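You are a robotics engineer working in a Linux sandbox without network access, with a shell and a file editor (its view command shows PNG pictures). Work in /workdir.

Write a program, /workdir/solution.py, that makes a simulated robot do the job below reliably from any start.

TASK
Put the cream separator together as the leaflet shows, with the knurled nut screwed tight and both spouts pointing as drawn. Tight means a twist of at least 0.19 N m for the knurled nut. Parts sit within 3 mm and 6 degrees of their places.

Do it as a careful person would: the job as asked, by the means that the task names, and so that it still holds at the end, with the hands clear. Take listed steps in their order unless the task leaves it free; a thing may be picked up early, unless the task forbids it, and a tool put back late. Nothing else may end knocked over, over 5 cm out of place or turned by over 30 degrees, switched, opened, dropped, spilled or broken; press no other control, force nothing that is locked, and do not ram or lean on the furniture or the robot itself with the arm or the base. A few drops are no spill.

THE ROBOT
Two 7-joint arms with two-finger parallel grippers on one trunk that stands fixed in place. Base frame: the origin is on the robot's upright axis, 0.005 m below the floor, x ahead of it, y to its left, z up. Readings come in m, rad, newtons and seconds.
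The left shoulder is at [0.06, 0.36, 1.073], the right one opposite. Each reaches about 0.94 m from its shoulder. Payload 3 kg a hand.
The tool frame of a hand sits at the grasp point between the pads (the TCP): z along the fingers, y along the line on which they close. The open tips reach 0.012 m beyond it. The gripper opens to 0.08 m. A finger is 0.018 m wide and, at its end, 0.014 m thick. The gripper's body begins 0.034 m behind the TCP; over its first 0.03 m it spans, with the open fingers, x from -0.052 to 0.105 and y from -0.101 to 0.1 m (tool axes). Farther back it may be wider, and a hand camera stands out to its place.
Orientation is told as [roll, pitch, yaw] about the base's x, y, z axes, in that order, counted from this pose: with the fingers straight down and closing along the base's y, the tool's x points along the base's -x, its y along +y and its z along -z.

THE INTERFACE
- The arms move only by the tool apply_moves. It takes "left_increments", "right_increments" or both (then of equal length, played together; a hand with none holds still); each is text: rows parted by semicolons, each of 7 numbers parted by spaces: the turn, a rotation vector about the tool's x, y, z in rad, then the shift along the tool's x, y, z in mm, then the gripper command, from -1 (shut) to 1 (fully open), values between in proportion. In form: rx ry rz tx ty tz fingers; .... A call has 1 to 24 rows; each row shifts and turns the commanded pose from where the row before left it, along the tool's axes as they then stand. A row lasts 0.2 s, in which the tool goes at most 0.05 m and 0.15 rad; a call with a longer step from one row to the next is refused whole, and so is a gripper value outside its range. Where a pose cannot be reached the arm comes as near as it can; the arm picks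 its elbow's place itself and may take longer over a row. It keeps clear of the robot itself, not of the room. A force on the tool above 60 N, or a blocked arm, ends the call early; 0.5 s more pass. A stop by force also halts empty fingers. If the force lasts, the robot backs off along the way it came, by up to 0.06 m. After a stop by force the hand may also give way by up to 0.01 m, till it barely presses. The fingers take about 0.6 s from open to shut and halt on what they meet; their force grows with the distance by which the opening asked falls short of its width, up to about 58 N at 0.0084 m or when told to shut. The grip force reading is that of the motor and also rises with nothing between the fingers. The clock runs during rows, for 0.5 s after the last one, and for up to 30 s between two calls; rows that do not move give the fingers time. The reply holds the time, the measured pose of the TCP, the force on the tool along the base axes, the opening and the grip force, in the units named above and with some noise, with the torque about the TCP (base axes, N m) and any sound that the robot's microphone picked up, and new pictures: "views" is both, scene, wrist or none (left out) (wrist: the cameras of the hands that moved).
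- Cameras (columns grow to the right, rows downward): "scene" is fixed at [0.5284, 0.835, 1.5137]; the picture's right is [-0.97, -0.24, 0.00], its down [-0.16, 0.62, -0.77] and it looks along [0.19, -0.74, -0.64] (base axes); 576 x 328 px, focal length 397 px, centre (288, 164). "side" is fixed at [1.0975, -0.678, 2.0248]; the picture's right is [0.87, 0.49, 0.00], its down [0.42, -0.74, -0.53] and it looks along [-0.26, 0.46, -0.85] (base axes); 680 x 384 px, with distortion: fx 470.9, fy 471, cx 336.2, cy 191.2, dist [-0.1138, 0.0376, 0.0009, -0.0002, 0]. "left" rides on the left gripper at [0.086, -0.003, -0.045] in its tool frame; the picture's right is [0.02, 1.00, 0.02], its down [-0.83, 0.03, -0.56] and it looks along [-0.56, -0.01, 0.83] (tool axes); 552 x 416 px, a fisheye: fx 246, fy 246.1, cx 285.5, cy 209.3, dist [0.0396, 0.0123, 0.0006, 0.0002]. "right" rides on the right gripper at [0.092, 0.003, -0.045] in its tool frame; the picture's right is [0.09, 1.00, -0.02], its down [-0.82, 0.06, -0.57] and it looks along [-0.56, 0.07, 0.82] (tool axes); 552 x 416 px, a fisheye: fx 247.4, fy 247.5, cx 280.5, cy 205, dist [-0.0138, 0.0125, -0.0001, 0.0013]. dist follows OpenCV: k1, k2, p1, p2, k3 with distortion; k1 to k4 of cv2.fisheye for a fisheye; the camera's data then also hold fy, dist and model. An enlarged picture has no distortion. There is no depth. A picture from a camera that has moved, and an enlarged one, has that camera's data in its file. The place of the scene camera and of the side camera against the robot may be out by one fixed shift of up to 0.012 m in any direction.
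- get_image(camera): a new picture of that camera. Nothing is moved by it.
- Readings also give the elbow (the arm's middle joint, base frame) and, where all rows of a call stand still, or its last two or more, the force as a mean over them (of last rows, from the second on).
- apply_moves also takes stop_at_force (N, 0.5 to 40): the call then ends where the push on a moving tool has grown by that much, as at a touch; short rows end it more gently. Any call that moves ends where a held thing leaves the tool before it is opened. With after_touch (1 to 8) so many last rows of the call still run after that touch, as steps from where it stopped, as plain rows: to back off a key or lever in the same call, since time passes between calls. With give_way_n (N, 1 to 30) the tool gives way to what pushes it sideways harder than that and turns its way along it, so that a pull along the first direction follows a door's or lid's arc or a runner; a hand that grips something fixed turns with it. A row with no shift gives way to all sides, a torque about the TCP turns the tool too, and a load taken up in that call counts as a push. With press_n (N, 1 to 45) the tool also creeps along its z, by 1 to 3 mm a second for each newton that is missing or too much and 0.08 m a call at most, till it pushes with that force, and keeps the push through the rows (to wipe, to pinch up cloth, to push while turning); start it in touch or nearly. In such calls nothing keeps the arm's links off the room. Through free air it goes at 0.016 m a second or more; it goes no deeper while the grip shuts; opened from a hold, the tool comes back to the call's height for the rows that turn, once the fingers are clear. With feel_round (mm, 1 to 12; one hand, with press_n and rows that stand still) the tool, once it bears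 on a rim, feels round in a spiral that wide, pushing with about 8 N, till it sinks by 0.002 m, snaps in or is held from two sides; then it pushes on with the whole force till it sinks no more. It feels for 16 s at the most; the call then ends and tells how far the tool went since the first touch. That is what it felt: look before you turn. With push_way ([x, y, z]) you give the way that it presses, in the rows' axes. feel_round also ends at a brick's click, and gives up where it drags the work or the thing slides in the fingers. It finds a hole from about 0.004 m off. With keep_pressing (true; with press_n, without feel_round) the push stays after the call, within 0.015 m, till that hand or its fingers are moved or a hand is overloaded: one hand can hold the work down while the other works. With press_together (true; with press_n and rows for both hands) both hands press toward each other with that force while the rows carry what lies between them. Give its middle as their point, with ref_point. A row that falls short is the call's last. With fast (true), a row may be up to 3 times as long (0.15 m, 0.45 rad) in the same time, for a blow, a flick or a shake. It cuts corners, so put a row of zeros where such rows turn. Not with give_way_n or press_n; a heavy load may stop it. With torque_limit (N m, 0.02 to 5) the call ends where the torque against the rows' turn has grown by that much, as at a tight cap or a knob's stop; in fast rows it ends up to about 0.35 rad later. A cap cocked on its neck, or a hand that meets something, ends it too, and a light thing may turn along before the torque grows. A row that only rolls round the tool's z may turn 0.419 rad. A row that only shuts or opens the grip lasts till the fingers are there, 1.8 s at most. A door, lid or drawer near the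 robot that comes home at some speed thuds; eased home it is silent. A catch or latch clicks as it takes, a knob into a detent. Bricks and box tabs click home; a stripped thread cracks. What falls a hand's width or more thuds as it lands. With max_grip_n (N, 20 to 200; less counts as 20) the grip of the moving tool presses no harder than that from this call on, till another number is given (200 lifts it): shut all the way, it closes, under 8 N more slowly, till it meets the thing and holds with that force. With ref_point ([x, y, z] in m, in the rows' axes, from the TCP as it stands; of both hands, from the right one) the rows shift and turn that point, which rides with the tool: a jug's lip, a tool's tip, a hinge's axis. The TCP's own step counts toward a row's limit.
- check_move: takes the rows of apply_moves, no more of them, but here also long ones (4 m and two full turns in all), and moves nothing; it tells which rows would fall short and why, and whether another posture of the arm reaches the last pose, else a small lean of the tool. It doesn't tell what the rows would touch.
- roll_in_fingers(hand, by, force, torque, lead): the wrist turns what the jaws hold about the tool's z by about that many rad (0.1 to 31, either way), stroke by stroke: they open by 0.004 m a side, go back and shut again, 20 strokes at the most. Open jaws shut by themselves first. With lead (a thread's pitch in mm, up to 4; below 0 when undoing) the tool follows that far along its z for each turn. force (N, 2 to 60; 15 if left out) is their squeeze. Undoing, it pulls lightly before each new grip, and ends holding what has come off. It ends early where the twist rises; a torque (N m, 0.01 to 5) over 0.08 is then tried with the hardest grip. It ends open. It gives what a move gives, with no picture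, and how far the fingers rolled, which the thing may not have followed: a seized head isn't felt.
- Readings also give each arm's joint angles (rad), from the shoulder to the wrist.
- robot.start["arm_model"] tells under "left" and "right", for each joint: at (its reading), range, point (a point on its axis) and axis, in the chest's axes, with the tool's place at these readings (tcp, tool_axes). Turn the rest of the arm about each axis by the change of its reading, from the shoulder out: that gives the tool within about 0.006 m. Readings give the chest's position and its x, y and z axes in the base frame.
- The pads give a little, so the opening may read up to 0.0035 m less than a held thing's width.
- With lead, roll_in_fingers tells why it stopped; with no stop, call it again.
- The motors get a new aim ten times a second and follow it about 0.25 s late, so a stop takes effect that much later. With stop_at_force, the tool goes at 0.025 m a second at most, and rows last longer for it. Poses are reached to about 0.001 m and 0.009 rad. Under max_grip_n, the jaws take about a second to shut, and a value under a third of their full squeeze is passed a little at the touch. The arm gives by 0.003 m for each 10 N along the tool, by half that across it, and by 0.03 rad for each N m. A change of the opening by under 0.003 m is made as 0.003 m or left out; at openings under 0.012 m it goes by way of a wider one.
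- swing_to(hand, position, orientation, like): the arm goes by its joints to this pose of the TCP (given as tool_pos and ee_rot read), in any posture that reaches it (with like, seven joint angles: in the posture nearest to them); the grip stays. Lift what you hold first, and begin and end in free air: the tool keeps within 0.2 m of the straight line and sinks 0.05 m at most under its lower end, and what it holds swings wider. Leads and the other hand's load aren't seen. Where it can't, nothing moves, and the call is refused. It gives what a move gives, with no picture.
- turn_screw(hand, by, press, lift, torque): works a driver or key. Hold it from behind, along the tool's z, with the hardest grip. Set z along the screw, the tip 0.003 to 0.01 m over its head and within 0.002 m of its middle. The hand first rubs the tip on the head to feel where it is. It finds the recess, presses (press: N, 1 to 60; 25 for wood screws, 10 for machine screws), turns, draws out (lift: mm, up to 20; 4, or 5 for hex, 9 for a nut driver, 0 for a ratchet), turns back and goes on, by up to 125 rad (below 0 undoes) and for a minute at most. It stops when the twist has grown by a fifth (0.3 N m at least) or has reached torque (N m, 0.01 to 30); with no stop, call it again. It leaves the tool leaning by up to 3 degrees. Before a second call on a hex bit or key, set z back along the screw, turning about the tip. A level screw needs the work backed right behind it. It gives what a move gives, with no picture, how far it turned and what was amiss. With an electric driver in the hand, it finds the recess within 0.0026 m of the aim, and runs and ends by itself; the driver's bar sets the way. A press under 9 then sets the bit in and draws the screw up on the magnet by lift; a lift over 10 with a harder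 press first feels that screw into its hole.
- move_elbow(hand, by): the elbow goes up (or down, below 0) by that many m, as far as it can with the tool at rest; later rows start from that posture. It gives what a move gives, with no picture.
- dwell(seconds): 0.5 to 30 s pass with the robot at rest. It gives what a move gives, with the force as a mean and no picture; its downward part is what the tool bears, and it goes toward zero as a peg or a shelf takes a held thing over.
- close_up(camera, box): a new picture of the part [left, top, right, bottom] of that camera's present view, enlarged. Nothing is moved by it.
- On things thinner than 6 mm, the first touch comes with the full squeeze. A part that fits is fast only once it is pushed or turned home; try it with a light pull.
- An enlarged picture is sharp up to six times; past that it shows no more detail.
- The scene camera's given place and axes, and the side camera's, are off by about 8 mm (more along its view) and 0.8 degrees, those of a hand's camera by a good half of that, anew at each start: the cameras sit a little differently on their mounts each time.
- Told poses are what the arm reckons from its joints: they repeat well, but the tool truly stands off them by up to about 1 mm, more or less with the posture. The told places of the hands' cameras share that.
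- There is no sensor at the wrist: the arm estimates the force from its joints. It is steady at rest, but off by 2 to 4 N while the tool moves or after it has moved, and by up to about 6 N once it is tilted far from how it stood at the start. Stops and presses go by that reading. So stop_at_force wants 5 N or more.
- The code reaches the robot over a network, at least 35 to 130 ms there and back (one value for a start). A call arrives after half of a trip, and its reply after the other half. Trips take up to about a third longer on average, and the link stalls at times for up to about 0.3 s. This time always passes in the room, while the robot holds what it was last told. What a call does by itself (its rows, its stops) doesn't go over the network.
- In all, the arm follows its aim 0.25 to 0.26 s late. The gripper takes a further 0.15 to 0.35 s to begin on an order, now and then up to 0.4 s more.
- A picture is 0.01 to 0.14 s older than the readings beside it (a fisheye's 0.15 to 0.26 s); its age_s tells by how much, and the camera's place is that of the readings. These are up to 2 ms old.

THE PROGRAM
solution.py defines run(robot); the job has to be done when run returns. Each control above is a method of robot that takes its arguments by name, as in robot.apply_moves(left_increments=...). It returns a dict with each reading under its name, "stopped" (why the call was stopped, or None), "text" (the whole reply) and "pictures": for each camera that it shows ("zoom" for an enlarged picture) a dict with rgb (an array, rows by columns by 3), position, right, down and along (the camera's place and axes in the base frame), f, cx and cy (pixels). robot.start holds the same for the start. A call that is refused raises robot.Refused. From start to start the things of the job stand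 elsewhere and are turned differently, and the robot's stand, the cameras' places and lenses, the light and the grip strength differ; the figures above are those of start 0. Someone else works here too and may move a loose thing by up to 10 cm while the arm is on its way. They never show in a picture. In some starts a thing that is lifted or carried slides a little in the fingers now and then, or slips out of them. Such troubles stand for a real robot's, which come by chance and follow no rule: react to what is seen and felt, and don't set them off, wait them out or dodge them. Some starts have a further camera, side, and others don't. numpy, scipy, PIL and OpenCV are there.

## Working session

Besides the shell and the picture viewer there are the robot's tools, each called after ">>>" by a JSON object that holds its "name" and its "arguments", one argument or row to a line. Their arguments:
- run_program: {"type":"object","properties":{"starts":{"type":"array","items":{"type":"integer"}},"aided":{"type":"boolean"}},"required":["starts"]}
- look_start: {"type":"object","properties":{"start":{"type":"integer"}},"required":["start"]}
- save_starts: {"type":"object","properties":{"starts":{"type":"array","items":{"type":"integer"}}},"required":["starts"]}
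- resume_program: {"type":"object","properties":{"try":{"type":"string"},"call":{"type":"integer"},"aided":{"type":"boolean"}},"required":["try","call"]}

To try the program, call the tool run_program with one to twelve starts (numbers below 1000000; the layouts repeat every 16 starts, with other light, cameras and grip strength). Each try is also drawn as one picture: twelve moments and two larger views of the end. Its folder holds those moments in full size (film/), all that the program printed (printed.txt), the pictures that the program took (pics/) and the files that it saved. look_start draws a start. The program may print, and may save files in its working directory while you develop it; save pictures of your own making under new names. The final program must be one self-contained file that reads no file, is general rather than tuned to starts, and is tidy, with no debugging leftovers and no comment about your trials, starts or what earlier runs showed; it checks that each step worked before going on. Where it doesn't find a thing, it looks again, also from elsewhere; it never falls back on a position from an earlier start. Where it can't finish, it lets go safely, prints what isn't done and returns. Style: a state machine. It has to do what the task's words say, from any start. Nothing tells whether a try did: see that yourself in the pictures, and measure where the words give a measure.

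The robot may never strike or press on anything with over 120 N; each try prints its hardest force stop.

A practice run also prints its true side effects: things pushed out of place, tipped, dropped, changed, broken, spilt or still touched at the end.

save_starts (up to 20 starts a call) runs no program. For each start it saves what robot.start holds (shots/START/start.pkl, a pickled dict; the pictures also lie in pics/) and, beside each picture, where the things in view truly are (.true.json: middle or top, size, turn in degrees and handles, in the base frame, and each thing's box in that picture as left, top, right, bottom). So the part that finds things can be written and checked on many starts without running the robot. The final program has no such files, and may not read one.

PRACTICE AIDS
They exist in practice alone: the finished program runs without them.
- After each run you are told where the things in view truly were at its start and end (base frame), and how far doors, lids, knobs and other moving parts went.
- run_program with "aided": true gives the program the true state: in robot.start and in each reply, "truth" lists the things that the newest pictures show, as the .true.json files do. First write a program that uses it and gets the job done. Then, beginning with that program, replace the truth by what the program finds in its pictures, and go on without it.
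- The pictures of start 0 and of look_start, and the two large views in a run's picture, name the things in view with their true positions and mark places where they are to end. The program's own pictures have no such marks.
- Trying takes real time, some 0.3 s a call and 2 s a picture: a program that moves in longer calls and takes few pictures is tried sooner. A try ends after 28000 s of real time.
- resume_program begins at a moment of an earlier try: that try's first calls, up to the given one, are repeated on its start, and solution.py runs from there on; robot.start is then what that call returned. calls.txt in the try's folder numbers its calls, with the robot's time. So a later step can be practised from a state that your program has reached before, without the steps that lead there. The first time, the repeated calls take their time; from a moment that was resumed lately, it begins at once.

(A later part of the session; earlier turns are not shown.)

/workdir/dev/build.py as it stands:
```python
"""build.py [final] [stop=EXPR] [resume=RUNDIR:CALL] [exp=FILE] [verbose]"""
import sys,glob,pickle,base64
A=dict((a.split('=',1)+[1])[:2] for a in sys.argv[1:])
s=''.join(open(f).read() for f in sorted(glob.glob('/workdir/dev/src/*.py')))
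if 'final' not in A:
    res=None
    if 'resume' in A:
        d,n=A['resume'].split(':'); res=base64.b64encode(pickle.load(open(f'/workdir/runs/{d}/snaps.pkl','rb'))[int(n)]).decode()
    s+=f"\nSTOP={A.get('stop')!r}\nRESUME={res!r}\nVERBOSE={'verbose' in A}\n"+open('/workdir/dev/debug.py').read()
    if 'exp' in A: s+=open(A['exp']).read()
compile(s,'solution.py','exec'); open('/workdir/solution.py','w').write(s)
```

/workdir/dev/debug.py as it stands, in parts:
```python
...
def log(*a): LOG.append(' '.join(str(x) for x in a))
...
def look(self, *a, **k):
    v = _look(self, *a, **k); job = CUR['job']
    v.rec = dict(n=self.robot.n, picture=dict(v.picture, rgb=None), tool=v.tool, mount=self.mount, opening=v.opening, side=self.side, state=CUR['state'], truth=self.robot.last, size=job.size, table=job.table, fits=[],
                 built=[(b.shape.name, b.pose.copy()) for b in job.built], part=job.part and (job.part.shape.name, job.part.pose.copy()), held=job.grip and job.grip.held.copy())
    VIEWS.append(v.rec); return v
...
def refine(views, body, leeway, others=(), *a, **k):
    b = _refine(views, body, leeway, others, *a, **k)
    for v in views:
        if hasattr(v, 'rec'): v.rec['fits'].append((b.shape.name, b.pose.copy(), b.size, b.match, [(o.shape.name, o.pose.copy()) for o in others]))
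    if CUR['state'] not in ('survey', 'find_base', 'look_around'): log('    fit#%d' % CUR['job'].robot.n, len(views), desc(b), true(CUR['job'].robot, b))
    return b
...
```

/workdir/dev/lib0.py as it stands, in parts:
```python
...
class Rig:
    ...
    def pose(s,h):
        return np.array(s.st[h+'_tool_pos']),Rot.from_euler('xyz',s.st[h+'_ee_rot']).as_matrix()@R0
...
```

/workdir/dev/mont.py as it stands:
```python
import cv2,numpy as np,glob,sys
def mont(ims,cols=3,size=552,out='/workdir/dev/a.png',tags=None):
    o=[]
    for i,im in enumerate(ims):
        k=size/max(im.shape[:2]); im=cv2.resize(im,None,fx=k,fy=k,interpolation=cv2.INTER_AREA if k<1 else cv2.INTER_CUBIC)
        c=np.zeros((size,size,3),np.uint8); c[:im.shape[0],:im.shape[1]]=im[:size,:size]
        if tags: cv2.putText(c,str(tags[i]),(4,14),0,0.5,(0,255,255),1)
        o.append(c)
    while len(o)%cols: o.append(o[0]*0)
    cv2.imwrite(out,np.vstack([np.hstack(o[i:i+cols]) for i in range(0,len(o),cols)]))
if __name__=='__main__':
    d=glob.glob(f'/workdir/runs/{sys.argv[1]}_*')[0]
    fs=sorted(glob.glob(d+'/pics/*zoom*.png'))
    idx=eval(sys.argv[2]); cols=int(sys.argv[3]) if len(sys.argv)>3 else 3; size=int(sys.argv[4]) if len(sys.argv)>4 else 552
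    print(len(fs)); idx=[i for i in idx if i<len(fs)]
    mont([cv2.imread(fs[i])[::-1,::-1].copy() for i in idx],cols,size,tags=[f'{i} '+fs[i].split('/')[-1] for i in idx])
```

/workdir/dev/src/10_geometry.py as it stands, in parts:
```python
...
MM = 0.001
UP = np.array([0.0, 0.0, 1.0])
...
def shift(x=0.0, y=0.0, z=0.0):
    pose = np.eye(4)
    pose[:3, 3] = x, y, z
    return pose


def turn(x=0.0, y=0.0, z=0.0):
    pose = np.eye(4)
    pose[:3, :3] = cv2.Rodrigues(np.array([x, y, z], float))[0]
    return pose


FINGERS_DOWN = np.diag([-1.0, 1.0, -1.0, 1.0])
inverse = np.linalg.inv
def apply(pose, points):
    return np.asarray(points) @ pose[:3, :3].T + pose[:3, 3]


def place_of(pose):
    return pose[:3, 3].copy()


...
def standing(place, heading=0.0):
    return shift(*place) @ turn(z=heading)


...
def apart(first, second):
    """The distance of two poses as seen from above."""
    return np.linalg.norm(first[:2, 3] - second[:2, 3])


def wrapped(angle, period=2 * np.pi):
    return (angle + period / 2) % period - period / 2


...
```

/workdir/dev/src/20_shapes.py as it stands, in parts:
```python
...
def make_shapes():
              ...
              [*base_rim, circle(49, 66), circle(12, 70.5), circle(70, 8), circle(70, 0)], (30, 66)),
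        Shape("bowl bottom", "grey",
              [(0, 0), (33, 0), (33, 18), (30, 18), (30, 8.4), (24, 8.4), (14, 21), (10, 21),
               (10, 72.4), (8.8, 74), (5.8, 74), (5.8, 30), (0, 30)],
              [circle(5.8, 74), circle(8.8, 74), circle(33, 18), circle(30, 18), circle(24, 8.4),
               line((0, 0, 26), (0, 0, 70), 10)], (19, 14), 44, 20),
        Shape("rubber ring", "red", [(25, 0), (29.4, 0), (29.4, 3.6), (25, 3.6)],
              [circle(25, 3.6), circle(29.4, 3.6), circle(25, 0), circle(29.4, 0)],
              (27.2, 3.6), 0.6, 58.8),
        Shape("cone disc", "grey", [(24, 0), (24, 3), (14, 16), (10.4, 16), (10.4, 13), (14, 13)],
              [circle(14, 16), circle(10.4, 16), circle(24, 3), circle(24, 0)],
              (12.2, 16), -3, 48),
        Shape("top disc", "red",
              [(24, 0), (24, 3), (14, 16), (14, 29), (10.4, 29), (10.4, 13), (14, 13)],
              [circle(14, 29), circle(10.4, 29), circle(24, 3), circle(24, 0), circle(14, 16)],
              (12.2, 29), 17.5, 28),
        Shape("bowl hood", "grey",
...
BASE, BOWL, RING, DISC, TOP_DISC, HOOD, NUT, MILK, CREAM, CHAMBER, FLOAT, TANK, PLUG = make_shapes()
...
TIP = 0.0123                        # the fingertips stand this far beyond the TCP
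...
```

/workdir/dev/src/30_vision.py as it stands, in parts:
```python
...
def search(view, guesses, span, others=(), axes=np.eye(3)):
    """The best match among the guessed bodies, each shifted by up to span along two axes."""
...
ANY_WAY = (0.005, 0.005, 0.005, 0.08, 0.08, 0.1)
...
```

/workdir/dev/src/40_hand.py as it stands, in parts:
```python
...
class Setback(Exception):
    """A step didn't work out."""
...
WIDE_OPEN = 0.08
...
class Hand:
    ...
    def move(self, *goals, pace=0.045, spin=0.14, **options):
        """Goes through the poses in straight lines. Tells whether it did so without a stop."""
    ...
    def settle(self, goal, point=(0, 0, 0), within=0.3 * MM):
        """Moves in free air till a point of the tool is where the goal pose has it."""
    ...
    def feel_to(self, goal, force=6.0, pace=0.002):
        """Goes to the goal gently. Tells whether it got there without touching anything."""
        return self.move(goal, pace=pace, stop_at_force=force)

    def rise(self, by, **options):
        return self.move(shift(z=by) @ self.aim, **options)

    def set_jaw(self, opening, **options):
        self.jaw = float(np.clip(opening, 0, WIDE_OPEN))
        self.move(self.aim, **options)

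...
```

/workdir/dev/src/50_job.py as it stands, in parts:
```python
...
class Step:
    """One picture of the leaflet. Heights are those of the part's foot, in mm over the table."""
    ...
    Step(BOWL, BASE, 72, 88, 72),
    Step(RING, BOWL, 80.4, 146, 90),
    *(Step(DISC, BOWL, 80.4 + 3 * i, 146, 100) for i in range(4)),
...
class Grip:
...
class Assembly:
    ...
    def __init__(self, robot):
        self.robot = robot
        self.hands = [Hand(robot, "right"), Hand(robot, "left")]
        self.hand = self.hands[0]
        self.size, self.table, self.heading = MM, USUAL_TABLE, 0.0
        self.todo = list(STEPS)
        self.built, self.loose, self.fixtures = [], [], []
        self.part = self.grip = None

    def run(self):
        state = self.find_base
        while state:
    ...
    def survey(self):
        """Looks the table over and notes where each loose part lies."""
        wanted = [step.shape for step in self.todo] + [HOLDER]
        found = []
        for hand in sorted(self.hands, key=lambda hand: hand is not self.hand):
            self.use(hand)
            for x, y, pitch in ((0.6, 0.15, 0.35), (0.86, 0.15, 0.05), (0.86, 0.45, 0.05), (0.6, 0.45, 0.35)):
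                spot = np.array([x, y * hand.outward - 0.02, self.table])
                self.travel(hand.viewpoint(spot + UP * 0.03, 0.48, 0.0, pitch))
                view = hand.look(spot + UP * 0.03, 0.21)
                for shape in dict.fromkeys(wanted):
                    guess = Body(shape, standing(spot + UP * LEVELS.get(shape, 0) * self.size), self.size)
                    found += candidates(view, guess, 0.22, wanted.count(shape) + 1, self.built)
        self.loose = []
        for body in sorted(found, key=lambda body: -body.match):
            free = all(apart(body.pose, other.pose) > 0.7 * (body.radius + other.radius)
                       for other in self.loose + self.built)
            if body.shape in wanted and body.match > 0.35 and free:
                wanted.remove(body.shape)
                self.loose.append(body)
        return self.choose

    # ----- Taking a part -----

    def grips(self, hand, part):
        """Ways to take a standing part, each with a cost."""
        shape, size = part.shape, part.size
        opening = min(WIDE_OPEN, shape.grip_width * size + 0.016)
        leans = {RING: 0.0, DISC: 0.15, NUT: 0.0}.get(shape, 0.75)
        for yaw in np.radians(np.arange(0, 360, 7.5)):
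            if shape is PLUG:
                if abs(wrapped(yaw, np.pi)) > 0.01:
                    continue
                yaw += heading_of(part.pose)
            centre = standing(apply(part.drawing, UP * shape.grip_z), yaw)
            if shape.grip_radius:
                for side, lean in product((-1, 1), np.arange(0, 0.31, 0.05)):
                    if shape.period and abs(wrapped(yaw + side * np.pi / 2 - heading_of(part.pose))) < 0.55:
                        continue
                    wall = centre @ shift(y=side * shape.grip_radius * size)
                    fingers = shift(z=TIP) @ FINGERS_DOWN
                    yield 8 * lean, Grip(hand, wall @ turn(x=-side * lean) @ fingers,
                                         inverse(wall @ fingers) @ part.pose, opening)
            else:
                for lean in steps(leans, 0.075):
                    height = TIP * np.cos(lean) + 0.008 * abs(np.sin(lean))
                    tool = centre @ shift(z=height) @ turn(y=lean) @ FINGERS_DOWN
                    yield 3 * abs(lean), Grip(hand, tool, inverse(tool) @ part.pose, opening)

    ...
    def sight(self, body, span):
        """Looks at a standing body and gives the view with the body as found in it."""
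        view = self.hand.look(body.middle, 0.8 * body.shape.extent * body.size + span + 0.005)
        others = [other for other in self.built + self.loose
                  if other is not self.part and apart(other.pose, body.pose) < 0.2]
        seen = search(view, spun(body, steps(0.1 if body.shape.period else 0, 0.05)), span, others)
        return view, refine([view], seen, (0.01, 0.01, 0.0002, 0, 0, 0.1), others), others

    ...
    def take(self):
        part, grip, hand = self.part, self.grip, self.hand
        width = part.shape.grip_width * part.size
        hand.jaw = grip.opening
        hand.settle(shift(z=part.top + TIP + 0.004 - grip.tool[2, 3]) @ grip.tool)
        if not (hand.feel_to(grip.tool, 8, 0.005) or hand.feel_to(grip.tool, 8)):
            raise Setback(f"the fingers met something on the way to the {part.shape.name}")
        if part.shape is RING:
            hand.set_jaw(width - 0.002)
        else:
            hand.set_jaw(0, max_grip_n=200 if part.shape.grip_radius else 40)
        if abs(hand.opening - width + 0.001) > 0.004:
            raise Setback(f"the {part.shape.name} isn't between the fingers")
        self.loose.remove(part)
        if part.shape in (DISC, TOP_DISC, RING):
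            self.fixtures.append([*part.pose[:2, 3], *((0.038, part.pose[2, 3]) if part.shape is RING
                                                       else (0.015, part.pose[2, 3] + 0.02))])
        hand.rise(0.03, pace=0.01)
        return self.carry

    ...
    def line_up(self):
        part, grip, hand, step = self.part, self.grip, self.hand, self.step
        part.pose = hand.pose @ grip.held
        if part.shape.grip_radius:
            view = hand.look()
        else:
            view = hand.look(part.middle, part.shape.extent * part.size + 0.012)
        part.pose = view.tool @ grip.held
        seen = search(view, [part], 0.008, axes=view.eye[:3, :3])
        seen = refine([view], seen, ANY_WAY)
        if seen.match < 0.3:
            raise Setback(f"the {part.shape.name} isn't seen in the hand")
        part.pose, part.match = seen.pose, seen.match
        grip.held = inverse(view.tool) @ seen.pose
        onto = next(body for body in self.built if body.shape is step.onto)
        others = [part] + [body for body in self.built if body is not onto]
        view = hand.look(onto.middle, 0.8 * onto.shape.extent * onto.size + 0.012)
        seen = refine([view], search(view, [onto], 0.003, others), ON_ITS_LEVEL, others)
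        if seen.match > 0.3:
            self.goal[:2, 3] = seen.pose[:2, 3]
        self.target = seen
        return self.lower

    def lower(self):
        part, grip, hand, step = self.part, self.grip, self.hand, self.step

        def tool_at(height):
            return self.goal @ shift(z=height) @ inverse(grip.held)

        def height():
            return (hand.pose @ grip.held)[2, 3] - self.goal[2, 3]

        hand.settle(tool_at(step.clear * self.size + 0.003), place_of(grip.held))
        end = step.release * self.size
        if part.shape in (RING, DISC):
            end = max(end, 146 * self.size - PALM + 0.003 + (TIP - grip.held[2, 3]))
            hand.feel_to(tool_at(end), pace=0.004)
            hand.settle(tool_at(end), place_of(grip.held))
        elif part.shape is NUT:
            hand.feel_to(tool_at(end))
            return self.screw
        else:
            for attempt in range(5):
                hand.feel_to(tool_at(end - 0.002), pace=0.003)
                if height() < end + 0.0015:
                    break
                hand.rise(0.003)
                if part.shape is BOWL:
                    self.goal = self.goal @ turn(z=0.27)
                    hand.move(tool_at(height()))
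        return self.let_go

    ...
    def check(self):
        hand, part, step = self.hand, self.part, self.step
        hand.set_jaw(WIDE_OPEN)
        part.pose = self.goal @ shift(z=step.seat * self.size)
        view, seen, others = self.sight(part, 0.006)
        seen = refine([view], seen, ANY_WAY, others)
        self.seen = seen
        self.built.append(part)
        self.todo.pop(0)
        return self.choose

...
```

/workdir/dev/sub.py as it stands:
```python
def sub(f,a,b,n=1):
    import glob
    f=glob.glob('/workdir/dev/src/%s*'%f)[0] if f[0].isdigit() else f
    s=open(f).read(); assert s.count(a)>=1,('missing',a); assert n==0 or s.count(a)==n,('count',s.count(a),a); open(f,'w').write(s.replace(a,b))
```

>>> {"name": "resume_program", "arguments": {
  "try": "010_start0",
  "call": 108,
  "aided": true
}}

```text
start 0: the program ran to its end; ended at 183 s after 16 calls; force stops 0; side effects: sep ring is still touched; picture: runs/013_start0/film.png
truly, at the start (base frame, m): bowl bottom middle [0.596, 0.047, 0.782], turned -91.0 degrees; rubber ring middle [0.678, -0.29, 0.766]; cone disc middle [0.615, -0.208, 0.772], turned -163.0 degrees; cone disc middle [0.607, -0.282, 0.772], turned -16.0 degrees; cone disc middle [0.599, -0.357, 0.772], turned -140.0 degrees; cone disc middle [0.591, -0.431, 0.772], turned -45.0 degrees; top disc middle [0.686, -0.216, 0.778], turned -99.0 degrees; bowl hood middle [0.84, -0.152, 0.77], turned -92.0 degrees; milk spout middle [0.634, 0.315, 0.771], turned -94.0 degrees; cream spout middle [0.887, -0.294, 0.763], turned 75.0 degrees; float chamber middle [0.856, 0.061, 0.768], turned -142.0 degrees; float middle [0.578, 0.174, 0.76], turned -109.0 degrees; milk tank middle [0.849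, 0.412, 0.784], turned -86.0 degrees; tap plug middle [0.648, -0.453, 0.796], turned -130.0 degrees; knurled nut middle [0.677, -0.378, 0.761], turned 103.0 degrees; drying board middle [0.639, -0.323, 0.763], turned -96.0 degrees
truly, at the end (base frame, m): bowl bottom middle [0.725, -0.003, 0.854], turned -93.0 degrees; rubber ring middle [0.737, -0.003, 0.913]; cone disc middle [0.615, -0.208, 0.772], turned -163.0 degrees; cone disc middle [0.607, -0.282, 0.772], turned -16.0 degrees; cone disc middle [0.599, -0.357, 0.772], turned -140.0 degrees; cone disc middle [0.591, -0.431, 0.772], turned -45.0 degrees; top disc middle [0.686, -0.216, 0.778], turned -99.0 degrees; bowl hood middle [0.84, -0.152, 0.77], turned -92.0 degrees; milk spout middle [0.634, 0.315, 0.771], turned -94.0 degrees; cream spout middle [0.887, -0.294, 0.763], turned 75.0 degrees; float chamber middle [0.856, 0.061, 0.768], turned -142.0 degrees; float middle [0.578, 0.174, 0.76], turned -109.0 degrees; milk tank middle [0.849, 0.412, 0.784], turned -86.0 degrees; tap plug middle [0.648, -0.453, 0.796], turned -130.0 degrees; knurled nut middle [0.677, -0.378, 0.761], turned 103.0 degrees; drying board middle [0.639, -0.323, 0.763], turned -96.0 degrees
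done 1, real 31 s
```

```bash
cd /workdir/dev && cat > last.sh <<'EOF'
#!/bin/bash
# last.sh N idx cols size : tail of newest log and montage
d=$(ls -d /workdir/runs/* | tail -1); echo $d; tail -n ${1:-30} $d/log.txt | cut -c1-${W:-210}
[ -n "$2" ] && python3 /workdir/dev/mont.py $(basename $d | cut -d_ -f1) "$2" ${3:-3} ${4:-420}
exit 0
EOF
chmod +x last.sh; ./last.sh 20 "range(-3,0)"
```

```text
/workdir/runs/013_start0
      #109  {'max_grip_n': 200} [ 674.  -316.   793.6] F [2.3, 0.3, 1.4] Tz -0.05 o 0.0161 0.0 
      #114  {'stop_at_force': 8} [ 675.9 -316.7  774.3] F [1.3, -1.9, 0.8] Tz 0.22 o 0.0161 0.0 
      #115  {'max_grip_n': 25} [ 675.9 -316.7  774.4] F [1.3, -1.9, 0.8] Tz 0.2 o 0.0 51.6 
   ring [0.68, -0.294, 0.765] top 0.768 tcp [ 675.9 -316.7  774.4] open 0.0
   ring [0.682, -0.296, 0.8] top 0.807 tcp [ 675.1 -317.2  814. ] open 0.0
    fit#120 1 rubber ring [ 671.  -297.5  798.1] h-0.1 t1.2 m0.22 TRUE-seen [11.   1.5  0.2] yaw None tilt None z 0.807
   ring [0.737, -0.003, 0.913] top 0.92 tcp [730.  -24.2 926.9] open 0.0
    fit#124 1 rubber ring [720.3   5.8 906.4] h-0.4 t1.1 m0.15 TRUE-seen [16.7 -8.8  4.9] yaw None tilt None z 0.92
call 124
4
```

View /workdir/dev/a.png

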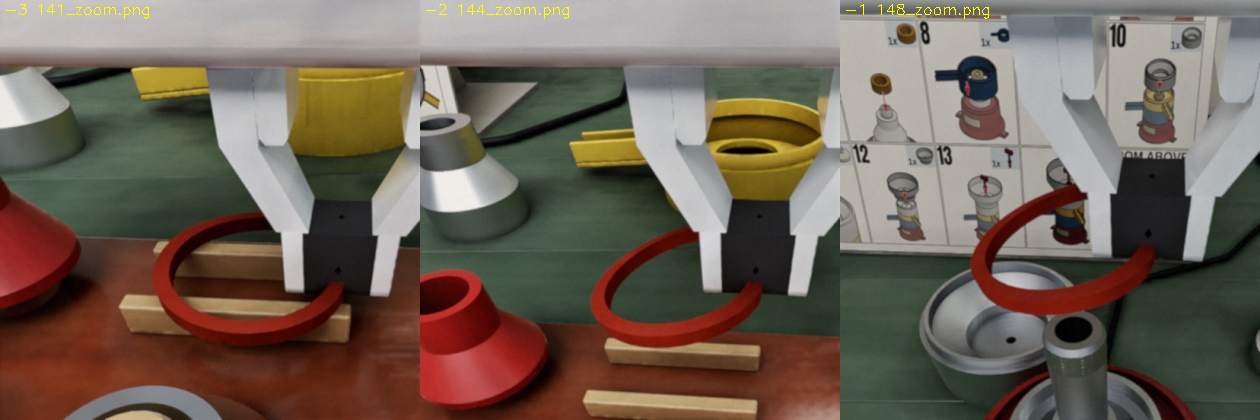

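```bash
cd /workdir/dev && cat > x1.py <<'EOF'
def experiment(job, spy):
    hand, part, grip = job.hand, job.part, job.grip
    def tr():
        for t in spy.last:
            if t['name']=='rubber ring': log('   ring in tool', apply(inverse(hand.pose),t['centre'])*1e3, 'top-c', round(t['top_z']-t['centre'][2],4), 'open', hand.opening, hand.reply['right_grip_force'])
    p0=part.pose.copy()
    for w in (3.0,4.0,4.6,5.2):
        log('--',w)
        centre = standing(place_of(part.pose), np.radians(-6))
        tool = centre @ shift(y=-0.0265, z=TIP-0.0015) @ FINGERS_DOWN
        hand.jaw=0.016
        hand.move(shift(z=0.02)@tool, max_grip_n=200)
        hand.settle(shift(z=0.01)@tool)
        assert hand.feel_to(tool, 8)
        hand.set_jaw(w*MM)
        hand.rise(0.025,pace=0.005)
        hand.look(part.middle+UP*0.02,0.045); tr()
        hand.rise(-0.025,pace=0.005)
        hand.set_jaw(0.016)
        hand.rise(0.04)
        hand.set_jaw(0.08)
        view, seen, others = job.sight(part, 0.01)
        part.pose=seen.pose
        assert seen.match>0.5 and apart(p0,part.pose)<0.006
EOF
python3 build.py resume=010_start0:108 exp=x1.py
```

```text
(no output)
```

>>> {"name": "resume_program", "arguments": {
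  "try": "010_start0",
  "call": 108,
  "aided": true
}}

```text
start 0: the program ran to its end; ended at 183 s after 16 calls; force stops 0; side effects: none; picture: runs/014_start0/film.png
truly, at the start (base frame, m): bowl bottom middle [0.596, 0.047, 0.782], turned -91.0 degrees; rubber ring middle [0.678, -0.29, 0.766]; cone disc middle [0.615, -0.208, 0.772], turned -163.0 degrees; cone disc middle [0.607, -0.282, 0.772], turned -16.0 degrees; cone disc middle [0.599, -0.357, 0.772], turned -140.0 degrees; cone disc middle [0.591, -0.431, 0.772], turned -45.0 degrees; top disc middle [0.686, -0.216, 0.778], turned -99.0 degrees; bowl hood middle [0.84, -0.152, 0.77], turned -92.0 degrees; milk spout middle [0.634, 0.315, 0.771], turned -94.0 degrees; cream spout middle [0.887, -0.294, 0.763], turned 75.0 degrees; float chamber middle [0.856, 0.061, 0.768], turned -142.0 degrees; float middle [0.578, 0.174, 0.76], turned -109.0 degrees; milk tank middle [0.849, 0.412, 0.784], turned -86.0 degrees; tap plug middle [0.648, -0.453, 0.796], turned -130.0 degrees; knurled nut middle [0.677, -0.378, 0.761], turned 103.0 degrees; drying board middle [0.639, -0.323, 0.763], turned -96.0 degrees
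truly, at the end (base frame, m): bowl bottom middle [0.725, -0.003, 0.854], turned -93.0 degrees; rubber ring middle [0.679, -0.292, 0.766]; cone disc middle [0.615, -0.208, 0.772], turned -163.0 degrees; cone disc middle [0.607, -0.282, 0.772], turned -16.0 degrees; cone disc middle [0.599, -0.357, 0.772], turned -140.0 degrees; cone disc middle [0.591, -0.431, 0.772], turned -45.0 degrees; top disc middle [0.686, -0.216, 0.778], turned -99.0 degrees; bowl hood middle [0.84, -0.152, 0.77], turned -92.0 degrees; milk spout middle [0.634, 0.315, 0.771], turned -94.0 degrees; cream spout middle [0.887, -0.294, 0.763], turned 75.0 degrees; float chamber middle [0.856, 0.061, 0.768], turned -142.0 degrees; float middle [0.578, 0.174, 0.76], turned -109.0 degrees; milk tank middle [0.849, 0.412, 0.784], turned -86.0 degrees; tap plug middle [0.648, -0.453, 0.796], turned -130.0 degrees; knurled nut middle [0.677, -0.378, 0.761], turned 103.0 degrees; drying board middle [0.639, -0.323, 0.763], turned -96.0 degrees
Traceback (most recent call last):
  File "solution.py", line 1330, in run
    if 'experiment' in globals(): CUR['state'] = 'exp'; experiment(job, spy)
                                                        ~~~~~~~~~~^^^^^^^^^^
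  File "solution.py", line 1361, in experiment
    assert seen.match>0.5 and apart(p0,part.pose)<0.006
           ^^^^^^^^^^^^^^^^^^^^^^^^^^^^^^^^^^^^^^^^^^^^
AssertionError

done 1, real 20 s
```

```bash
cd /workdir/dev && ./last.sh 30 "range(-8,0,2)" 4 345 | grep -v "      #"
```

```text
/workdir/runs/014_start0
-- 3.0
   ring in tool [-0.2 23.7 13.8] top-c 0.007 open 0.0026 1.9
    fit#124 1 rubber ring [ 679.9 -292.7  763.4] h0.0 t0.0 m0.44 TRUE-seen [-0.9  0.7  0.8] yaw None tilt None z 0.767
Traceback (most recent call last):
  File "solution.py", line 1330, in run
    if 'experiment' in globals(): CUR['state'] = 'exp'; experiment(job, spy)
                                                        ~~~~~~~~~~^^^^^^^^^^
  File "solution.py", line 1361, in experiment
    assert seen.match>0.5 and apart(p0,part.pose)<0.006
           ^^^^^^^^^^^^^^^^^^^^^^^^^^^^^^^^^^^^^^^^^^^^
AssertionError

3Traceback (most recent call last):
  File "/workdir/dev/mont.py", line 16, in <module>
    mont([cv2.imread(fs[i])[::-1,::-1].copy() for i in idx],cols,size,tags=[f'{i} '+fs[i].split('/')[-1] for i in idx])
                     ~~^^^
IndexError: list index out of range
```

View /workdir/dev/a.png

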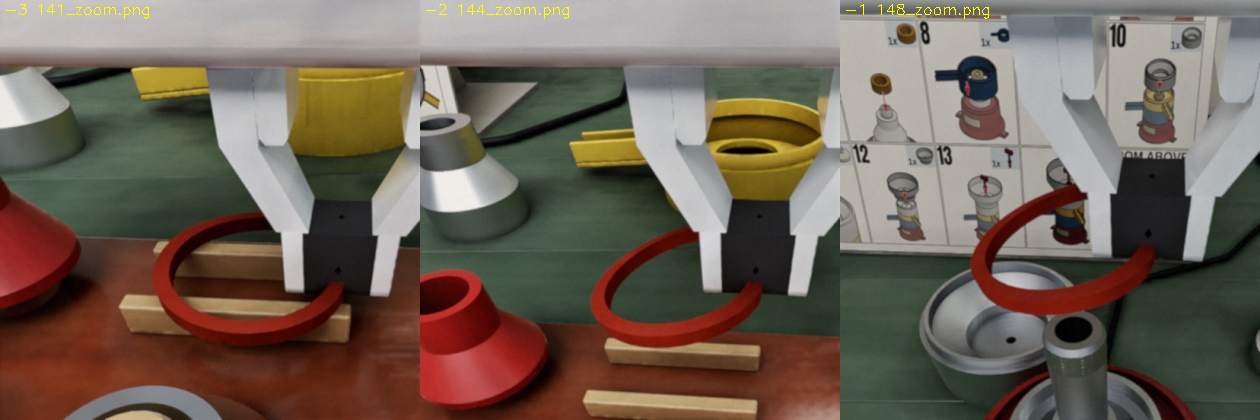

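```bash
cd /workdir/dev && sed -i 's/idx=\[i for i in idx if i<len(fs)\]/idx=[i for i in idx if -len(fs)<=i<len(fs)]/' mont.py && python3 mont.py 014 "range(-2,0)" 2 480
```

```text
3
```

View /workdir/dev/a.png

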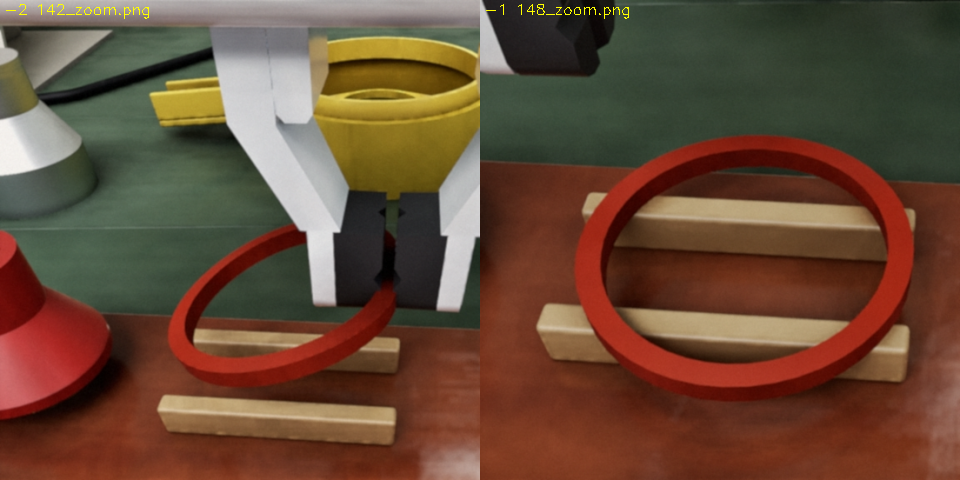

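```bash
cd /workdir/dev && cat > x1.py <<'EOF'
def experiment(job, spy, w=4.2, lean=0.44, rr=27.0, hh=22.5):
    hand, part, grip = job.hand, job.part, job.grip
    bowl=job.built[1]
    def tr():
        for t in spy.last:
            if t['name']=='rubber ring': log('   ring in tool', apply(inverse(hand.pose),t['centre'])*1e3, 'in bowl', (t['centre']-place_of(bowl.pose))*1e3,'top-c', round(t['top_z']-t['centre'][2],4), 'open', hand.opening, hand.reply['right_grip_force'])
    centre = standing(place_of(part.pose), np.radians(-6))
    tool = centre @ shift(y=-0.0265, z=TIP-0.001) @ FINGERS_DOWN
    hand.jaw=0.016
    hand.move(shift(z=0.02)@tool, max_grip_n=200)
    hand.settle(shift(z=0.01)@tool)
    assert hand.feel_to(tool, 8)
    hand.set_jaw(w*MM)
    hand.rise(0.025,pace=0.005)
    hand.rise(0.15,pace=0.03)
    end = standing(place_of(bowl.pose), 0.0) @ shift(y=-rr*MM, z=hh*MM) @ turn(x=lean) @ shift(z=TIP) @ FINGERS_DOWN
    hand.move(shift(z=0.08)@end,pace=0.03)
    hand.look(apply(hand.pose,(0,0.025,0.015)),0.045); tr()
    hand.settle(shift(y=-0.003,z=0.065)@end,(0,0,TIP))
    assert hand.feel_to(shift(y=-0.003,z=0.006)@end,6,0.004)
    CUR['dump'](job,'lower'); log('call',spy.n)
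    assert hand.feel_to(end,6)
    hand.settle(end,(0,0,TIP))
    hand.look(apply(bowl.drawing,UP*25),0.045); tr()
    hand.set_jaw(0.009)
    hand.look(apply(bowl.drawing,UP*25),0.045); tr()
    hand.move(hand.aim@shift(z=-0.06),pace=0.02)
    hand.look(apply(bowl.drawing,UP*25),0.045); tr()
EOF
python3 build.py resume=010_start0:108 exp=x1.py
```

```text
(no output)
```

>>> {"name": "resume_program", "arguments": {
  "try": "010_start0",
  "call": 108,
  "aided": true
}}

```text
start 0: the program ran to its end; ended at 198 s after 30 calls; force stops 0; side effects: none; picture: runs/015_start0/film.png
truly, at the start (base frame, m): bowl bottom middle [0.596, 0.047, 0.782], turned -91.0 degrees; rubber ring middle [0.678, -0.29, 0.766]; cone disc middle [0.615, -0.208, 0.772], turned -163.0 degrees; cone disc middle [0.607, -0.282, 0.772], turned -16.0 degrees; cone disc middle [0.599, -0.357, 0.772], turned -140.0 degrees; cone disc middle [0.591, -0.431, 0.772], turned -45.0 degrees; top disc middle [0.686, -0.216, 0.778], turned -99.0 degrees; bowl hood middle [0.84, -0.152, 0.77], turned -92.0 degrees; milk spout middle [0.634, 0.315, 0.771], turned -94.0 degrees; cream spout middle [0.887, -0.294, 0.763], turned 75.0 degrees; float chamber middle [0.856, 0.061, 0.768], turned -142.0 degrees; float middle [0.578, 0.174, 0.76], turned -109.0 degrees; milk tank middle [0.849, 0.412, 0.784], turned -86.0 degrees; tap plug middle [0.648, -0.453, 0.796], turned -130.0 degrees; knurled nut middle [0.677, -0.378, 0.761], turned 103.0 degrees; drying board middle [0.639, -0.323, 0.763], turned -96.0 degrees
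truly, at the end (base frame, m): bowl bottom middle [0.725, -0.003, 0.854], turned -93.0 degrees; rubber ring middle [0.725, -0.003, 0.827]; cone disc middle [0.615, -0.208, 0.772], turned -163.0 degrees; cone disc middle [0.607, -0.282, 0.772], turned -16.0 degrees; cone disc middle [0.599, -0.357, 0.772], turned -140.0 degrees; cone disc middle [0.591, -0.431, 0.772], turned -45.0 degrees; top disc middle [0.686, -0.216, 0.778], turned -99.0 degrees; bowl hood middle [0.84, -0.152, 0.77], turned -92.0 degrees; milk spout middle [0.634, 0.315, 0.771], turned -94.0 degrees; cream spout middle [0.887, -0.294, 0.763], turned 75.0 degrees; float chamber middle [0.856, 0.061, 0.768], turned -142.0 degrees; float middle [0.578, 0.174, 0.76], turned -109.0 degrees; milk tank middle [0.849, 0.412, 0.784], turned -86.0 degrees; tap plug middle [0.648, -0.453, 0.796], turned -130.0 degrees; knurled nut middle [0.677, -0.378, 0.761], turned 103.0 degrees; drying board middle [0.639, -0.323, 0.763], turned -96.0 degrees
done 1, real 52 s
```

```bash
cd /workdir/dev && ./last.sh 30 "range(-4,0)" 4 400
```

```text
/workdir/runs/015_start0
      #109  {'max_grip_n': 200} [ 674.  -315.4  793.6] F [2.2, 0.3, 1.4] Tz -0.05 o 0.0161 0.0 
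      #114  {'stop_at_force': 8} [ 675.5 -315.8  775. ] F [0.6, -1.7, 0.5] Tz 0.12 o 0.0161 0.0 
   ring in tool [-2.4 18.9 24.7] in bowl [ 4.2 -5.1 99.6] top-c 0.01 open 0.0043 0.0
      #125  {'stop_at_force': 6} [724.5 -37.7 855.8] F [0.0, 1.0, 1.7] Tz 0.23 o 0.0043 0.3 
call 125
      #126  {'stop_at_force': 6} [725.  -35.5 849.3] F [-0.2, 0.7, 1.8] Tz 0.13 o 0.0043 0.2 
   ring in tool [-1.5 20.  24.1] in bowl [ 1.2 -3.1 20.6] top-c 0.008 open 0.0043 0.3
   ring in tool [-0.4 19.2 33.6] in bowl [ 0.2 -0.1 10.6] top-c 0.001 open 0.0086 0.0
   ring in tool [-0.6 19.2 93.6] in bowl [ 0.2 -0.1 10.6] top-c 0.001 open 0.0086 0.1
5
```

View /workdir/dev/a.png

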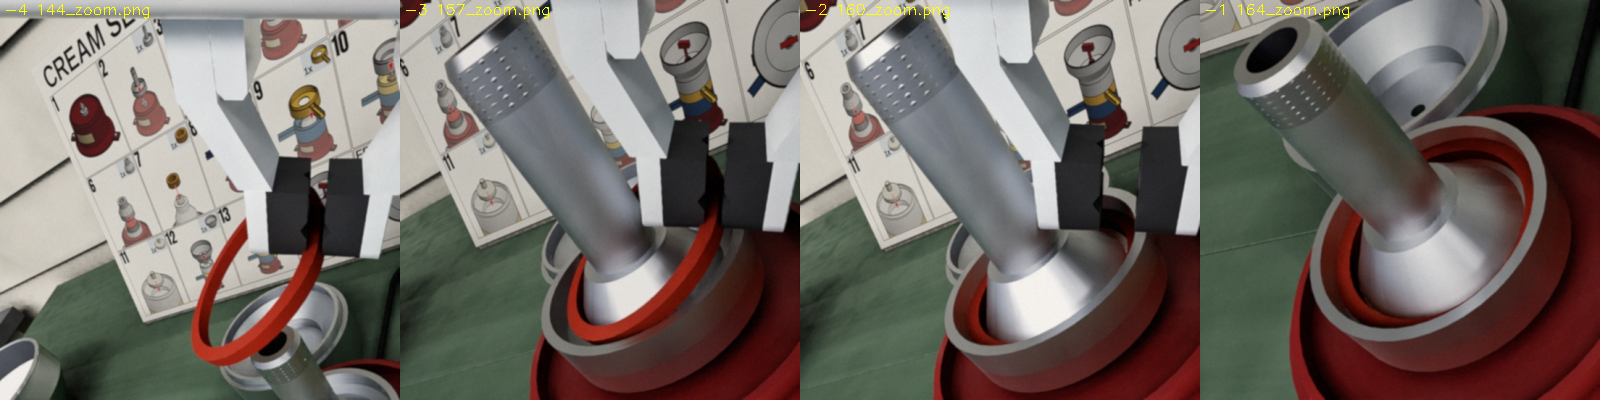

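```bash
cd /workdir/dev && python3 - <<'EOF'
from sub import sub
sub('20',"(27.2, 3.6), 0.6, 58.8),","(27.2, 3.6), -1, 4.4, 26.6),")
sub('50',"""            if shape.grip_radius:
                for side, lean in""","""            if shape is RING:
                if abs(wrapped(yaw, np.pi)) > 0.01:
                    continue
                for side in (-1, 1):
                    wall = centre @ turn(z=self.rails + np.pi / 2) @ shift(y=side * shape.grip_radius * size)
                    fingers = shift(z=TIP) @ FINGERS_DOWN
                    yield 0, Grip(hand, wall @ fingers,
                                  inverse(wall @ turn(x=-side * 0.44) @ fingers) @ part.pose, 0.016)
            elif shape.grip_radius:
                for side, lean in""")
sub('50',"""                self.loose.append(body)
        return self.choose""","""                self.loose.append(body)
        discs = [place_of(body.pose) for body in self.loose if body.shape is DISC]
        self.rails = np.median([np.arctan2(*(b - a)[1::-1]) for a, b in product(discs, discs) if b[1] > a[1]])
        return self.choose""")
sub('50',"hand.set_jaw(width - 0.002)","hand.set_jaw(width - 0.001, max_grip_n=200)")
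sub('50',"""        part.pose = view.tool @ grip.held
        seen = search(view, [part], 0.008, axes=view.eye[:3, :3])
        seen = refine([view], seen, ANY_WAY)
        if seen.match < 0.3:
            raise Setback(f"the {part.shape.name} isn't seen in the hand")
        part.pose, part.match = seen.pose, seen.match
        grip.held = inverse(view.tool) @ seen.pose
""","""        part.pose = view.tool @ grip.held
        if part.shape is not RING:
            seen = search(view, [part], 0.008, axes=view.eye[:3, :3])
            seen = refine([view], seen, ANY_WAY)
            if seen.match < 0.3:
                raise Setback(f"the {part.shape.name} isn't seen in the hand")
            part.pose, part.match = seen.pose, seen.match
            grip.held = inverse(view.tool) @ seen.pose
""")
sub('50',"""        if part.shape in (RING, DISC):
            end = max(""","""        if part.shape is RING:
            hand.feel_to(tool_at(end), pace=0.004)
            hand.settle(tool_at(end), (0, 0, TIP))
            hand.set_jaw(0.009)
            hand.move(hand.aim @ shift(z=-0.06), pace=0.02)
            return self.check
        elif part.shape is DISC:
            end = max(""")
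sub('50',"Step(RING, BOWL, 80.4, 146, 90)","Step(RING, BOWL, 80.4, 156, 95.5)")
sub('50',"        hand.set_jaw(WIDE_OPEN)\n        part.pose = self.goal","        if part.shape is not RING:\n            hand.set_jaw(WIDE_OPEN)\n        part.pose = self.goal")
sub('50',"        self.part = self.grip = None\n","        self.part = self.grip = None\n\n    rails = np.radians(84)\n")
EOF
python3 build.py resume=010_start0:102 "stop=state=='screw'"
```

```text
(no output)
```

>>> {"name": "resume_program", "arguments": {
  "try": "010_start0",
  "call": 102,
  "aided": true
}}

```text
start 0: the program ran to its end; ended at 472 s after 258 calls; force stops 0; side effects: sep nut is still touched; picture: runs/016_start0/film.png
truly, at the start (base frame, m): bowl bottom middle [0.596, 0.047, 0.782], turned -91.0 degrees; rubber ring middle [0.678, -0.29, 0.766]; cone disc middle [0.615, -0.208, 0.772], turned -163.0 degrees; cone disc middle [0.607, -0.282, 0.772], turned -16.0 degrees; cone disc middle [0.599, -0.357, 0.772], turned -140.0 degrees; cone disc middle [0.591, -0.431, 0.772], turned -45.0 degrees; top disc middle [0.686, -0.216, 0.778], turned -99.0 degrees; bowl hood middle [0.84, -0.152, 0.77], turned -92.0 degrees; milk spout middle [0.634, 0.315, 0.771], turned -94.0 degrees; cream spout middle [0.887, -0.294, 0.763], turned 75.0 degrees; float chamber middle [0.856, 0.061, 0.768], turned -142.0 degrees; float middle [0.578, 0.174, 0.76], turned -109.0 degrees; milk tank middle [0.849, 0.412, 0.784], turned -86.0 degrees; tap plug middle [0.648, -0.453, 0.796], turned -130.0 degrees; knurled nut middle [0.677, -0.378, 0.761], turned 103.0 degrees; drying board middle [0.639, -0.323, 0.763], turned -96.0 degrees
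truly, at the end (base frame, m): bowl bottom middle [0.725, -0.003, 0.854], turned -94.0 degrees; rubber ring middle [0.725, -0.003, 0.827]; cone disc middle [0.725, -0.002, 0.835], turned -154.0 degrees; cone disc middle [0.725, -0.002, 0.839], turned -4.0 degrees; cone disc middle [0.725, -0.002, 0.844], turned -124.0 degrees; cone disc middle [0.725, -0.002, 0.848], turned -4.0 degrees; top disc middle [0.725, -0.002, 0.859], turned -94.0 degrees; bowl hood middle [0.725, -0.003, 0.854], turned -85.0 degrees; milk spout middle [0.634, 0.315, 0.771], turned -94.0 degrees; cream spout middle [0.887, -0.294, 0.763], turned 75.0 degrees; float chamber middle [0.856, 0.061, 0.768], turned -142.0 degrees; float middle [0.578, 0.174, 0.76], turned -109.0 degrees; milk tank middle [0.849, 0.412, 0.784], turned -86.0 degrees; tap plug middle [0.648, -0.453, 0.796], turned -130.0 degrees; knurled nut middle [0.725, -0.003, 0.89], turned 128.0 degrees; leaflet middle [1.069, 0.094, 0.868], turned -94.0 degrees
done 8, real 504 s
```

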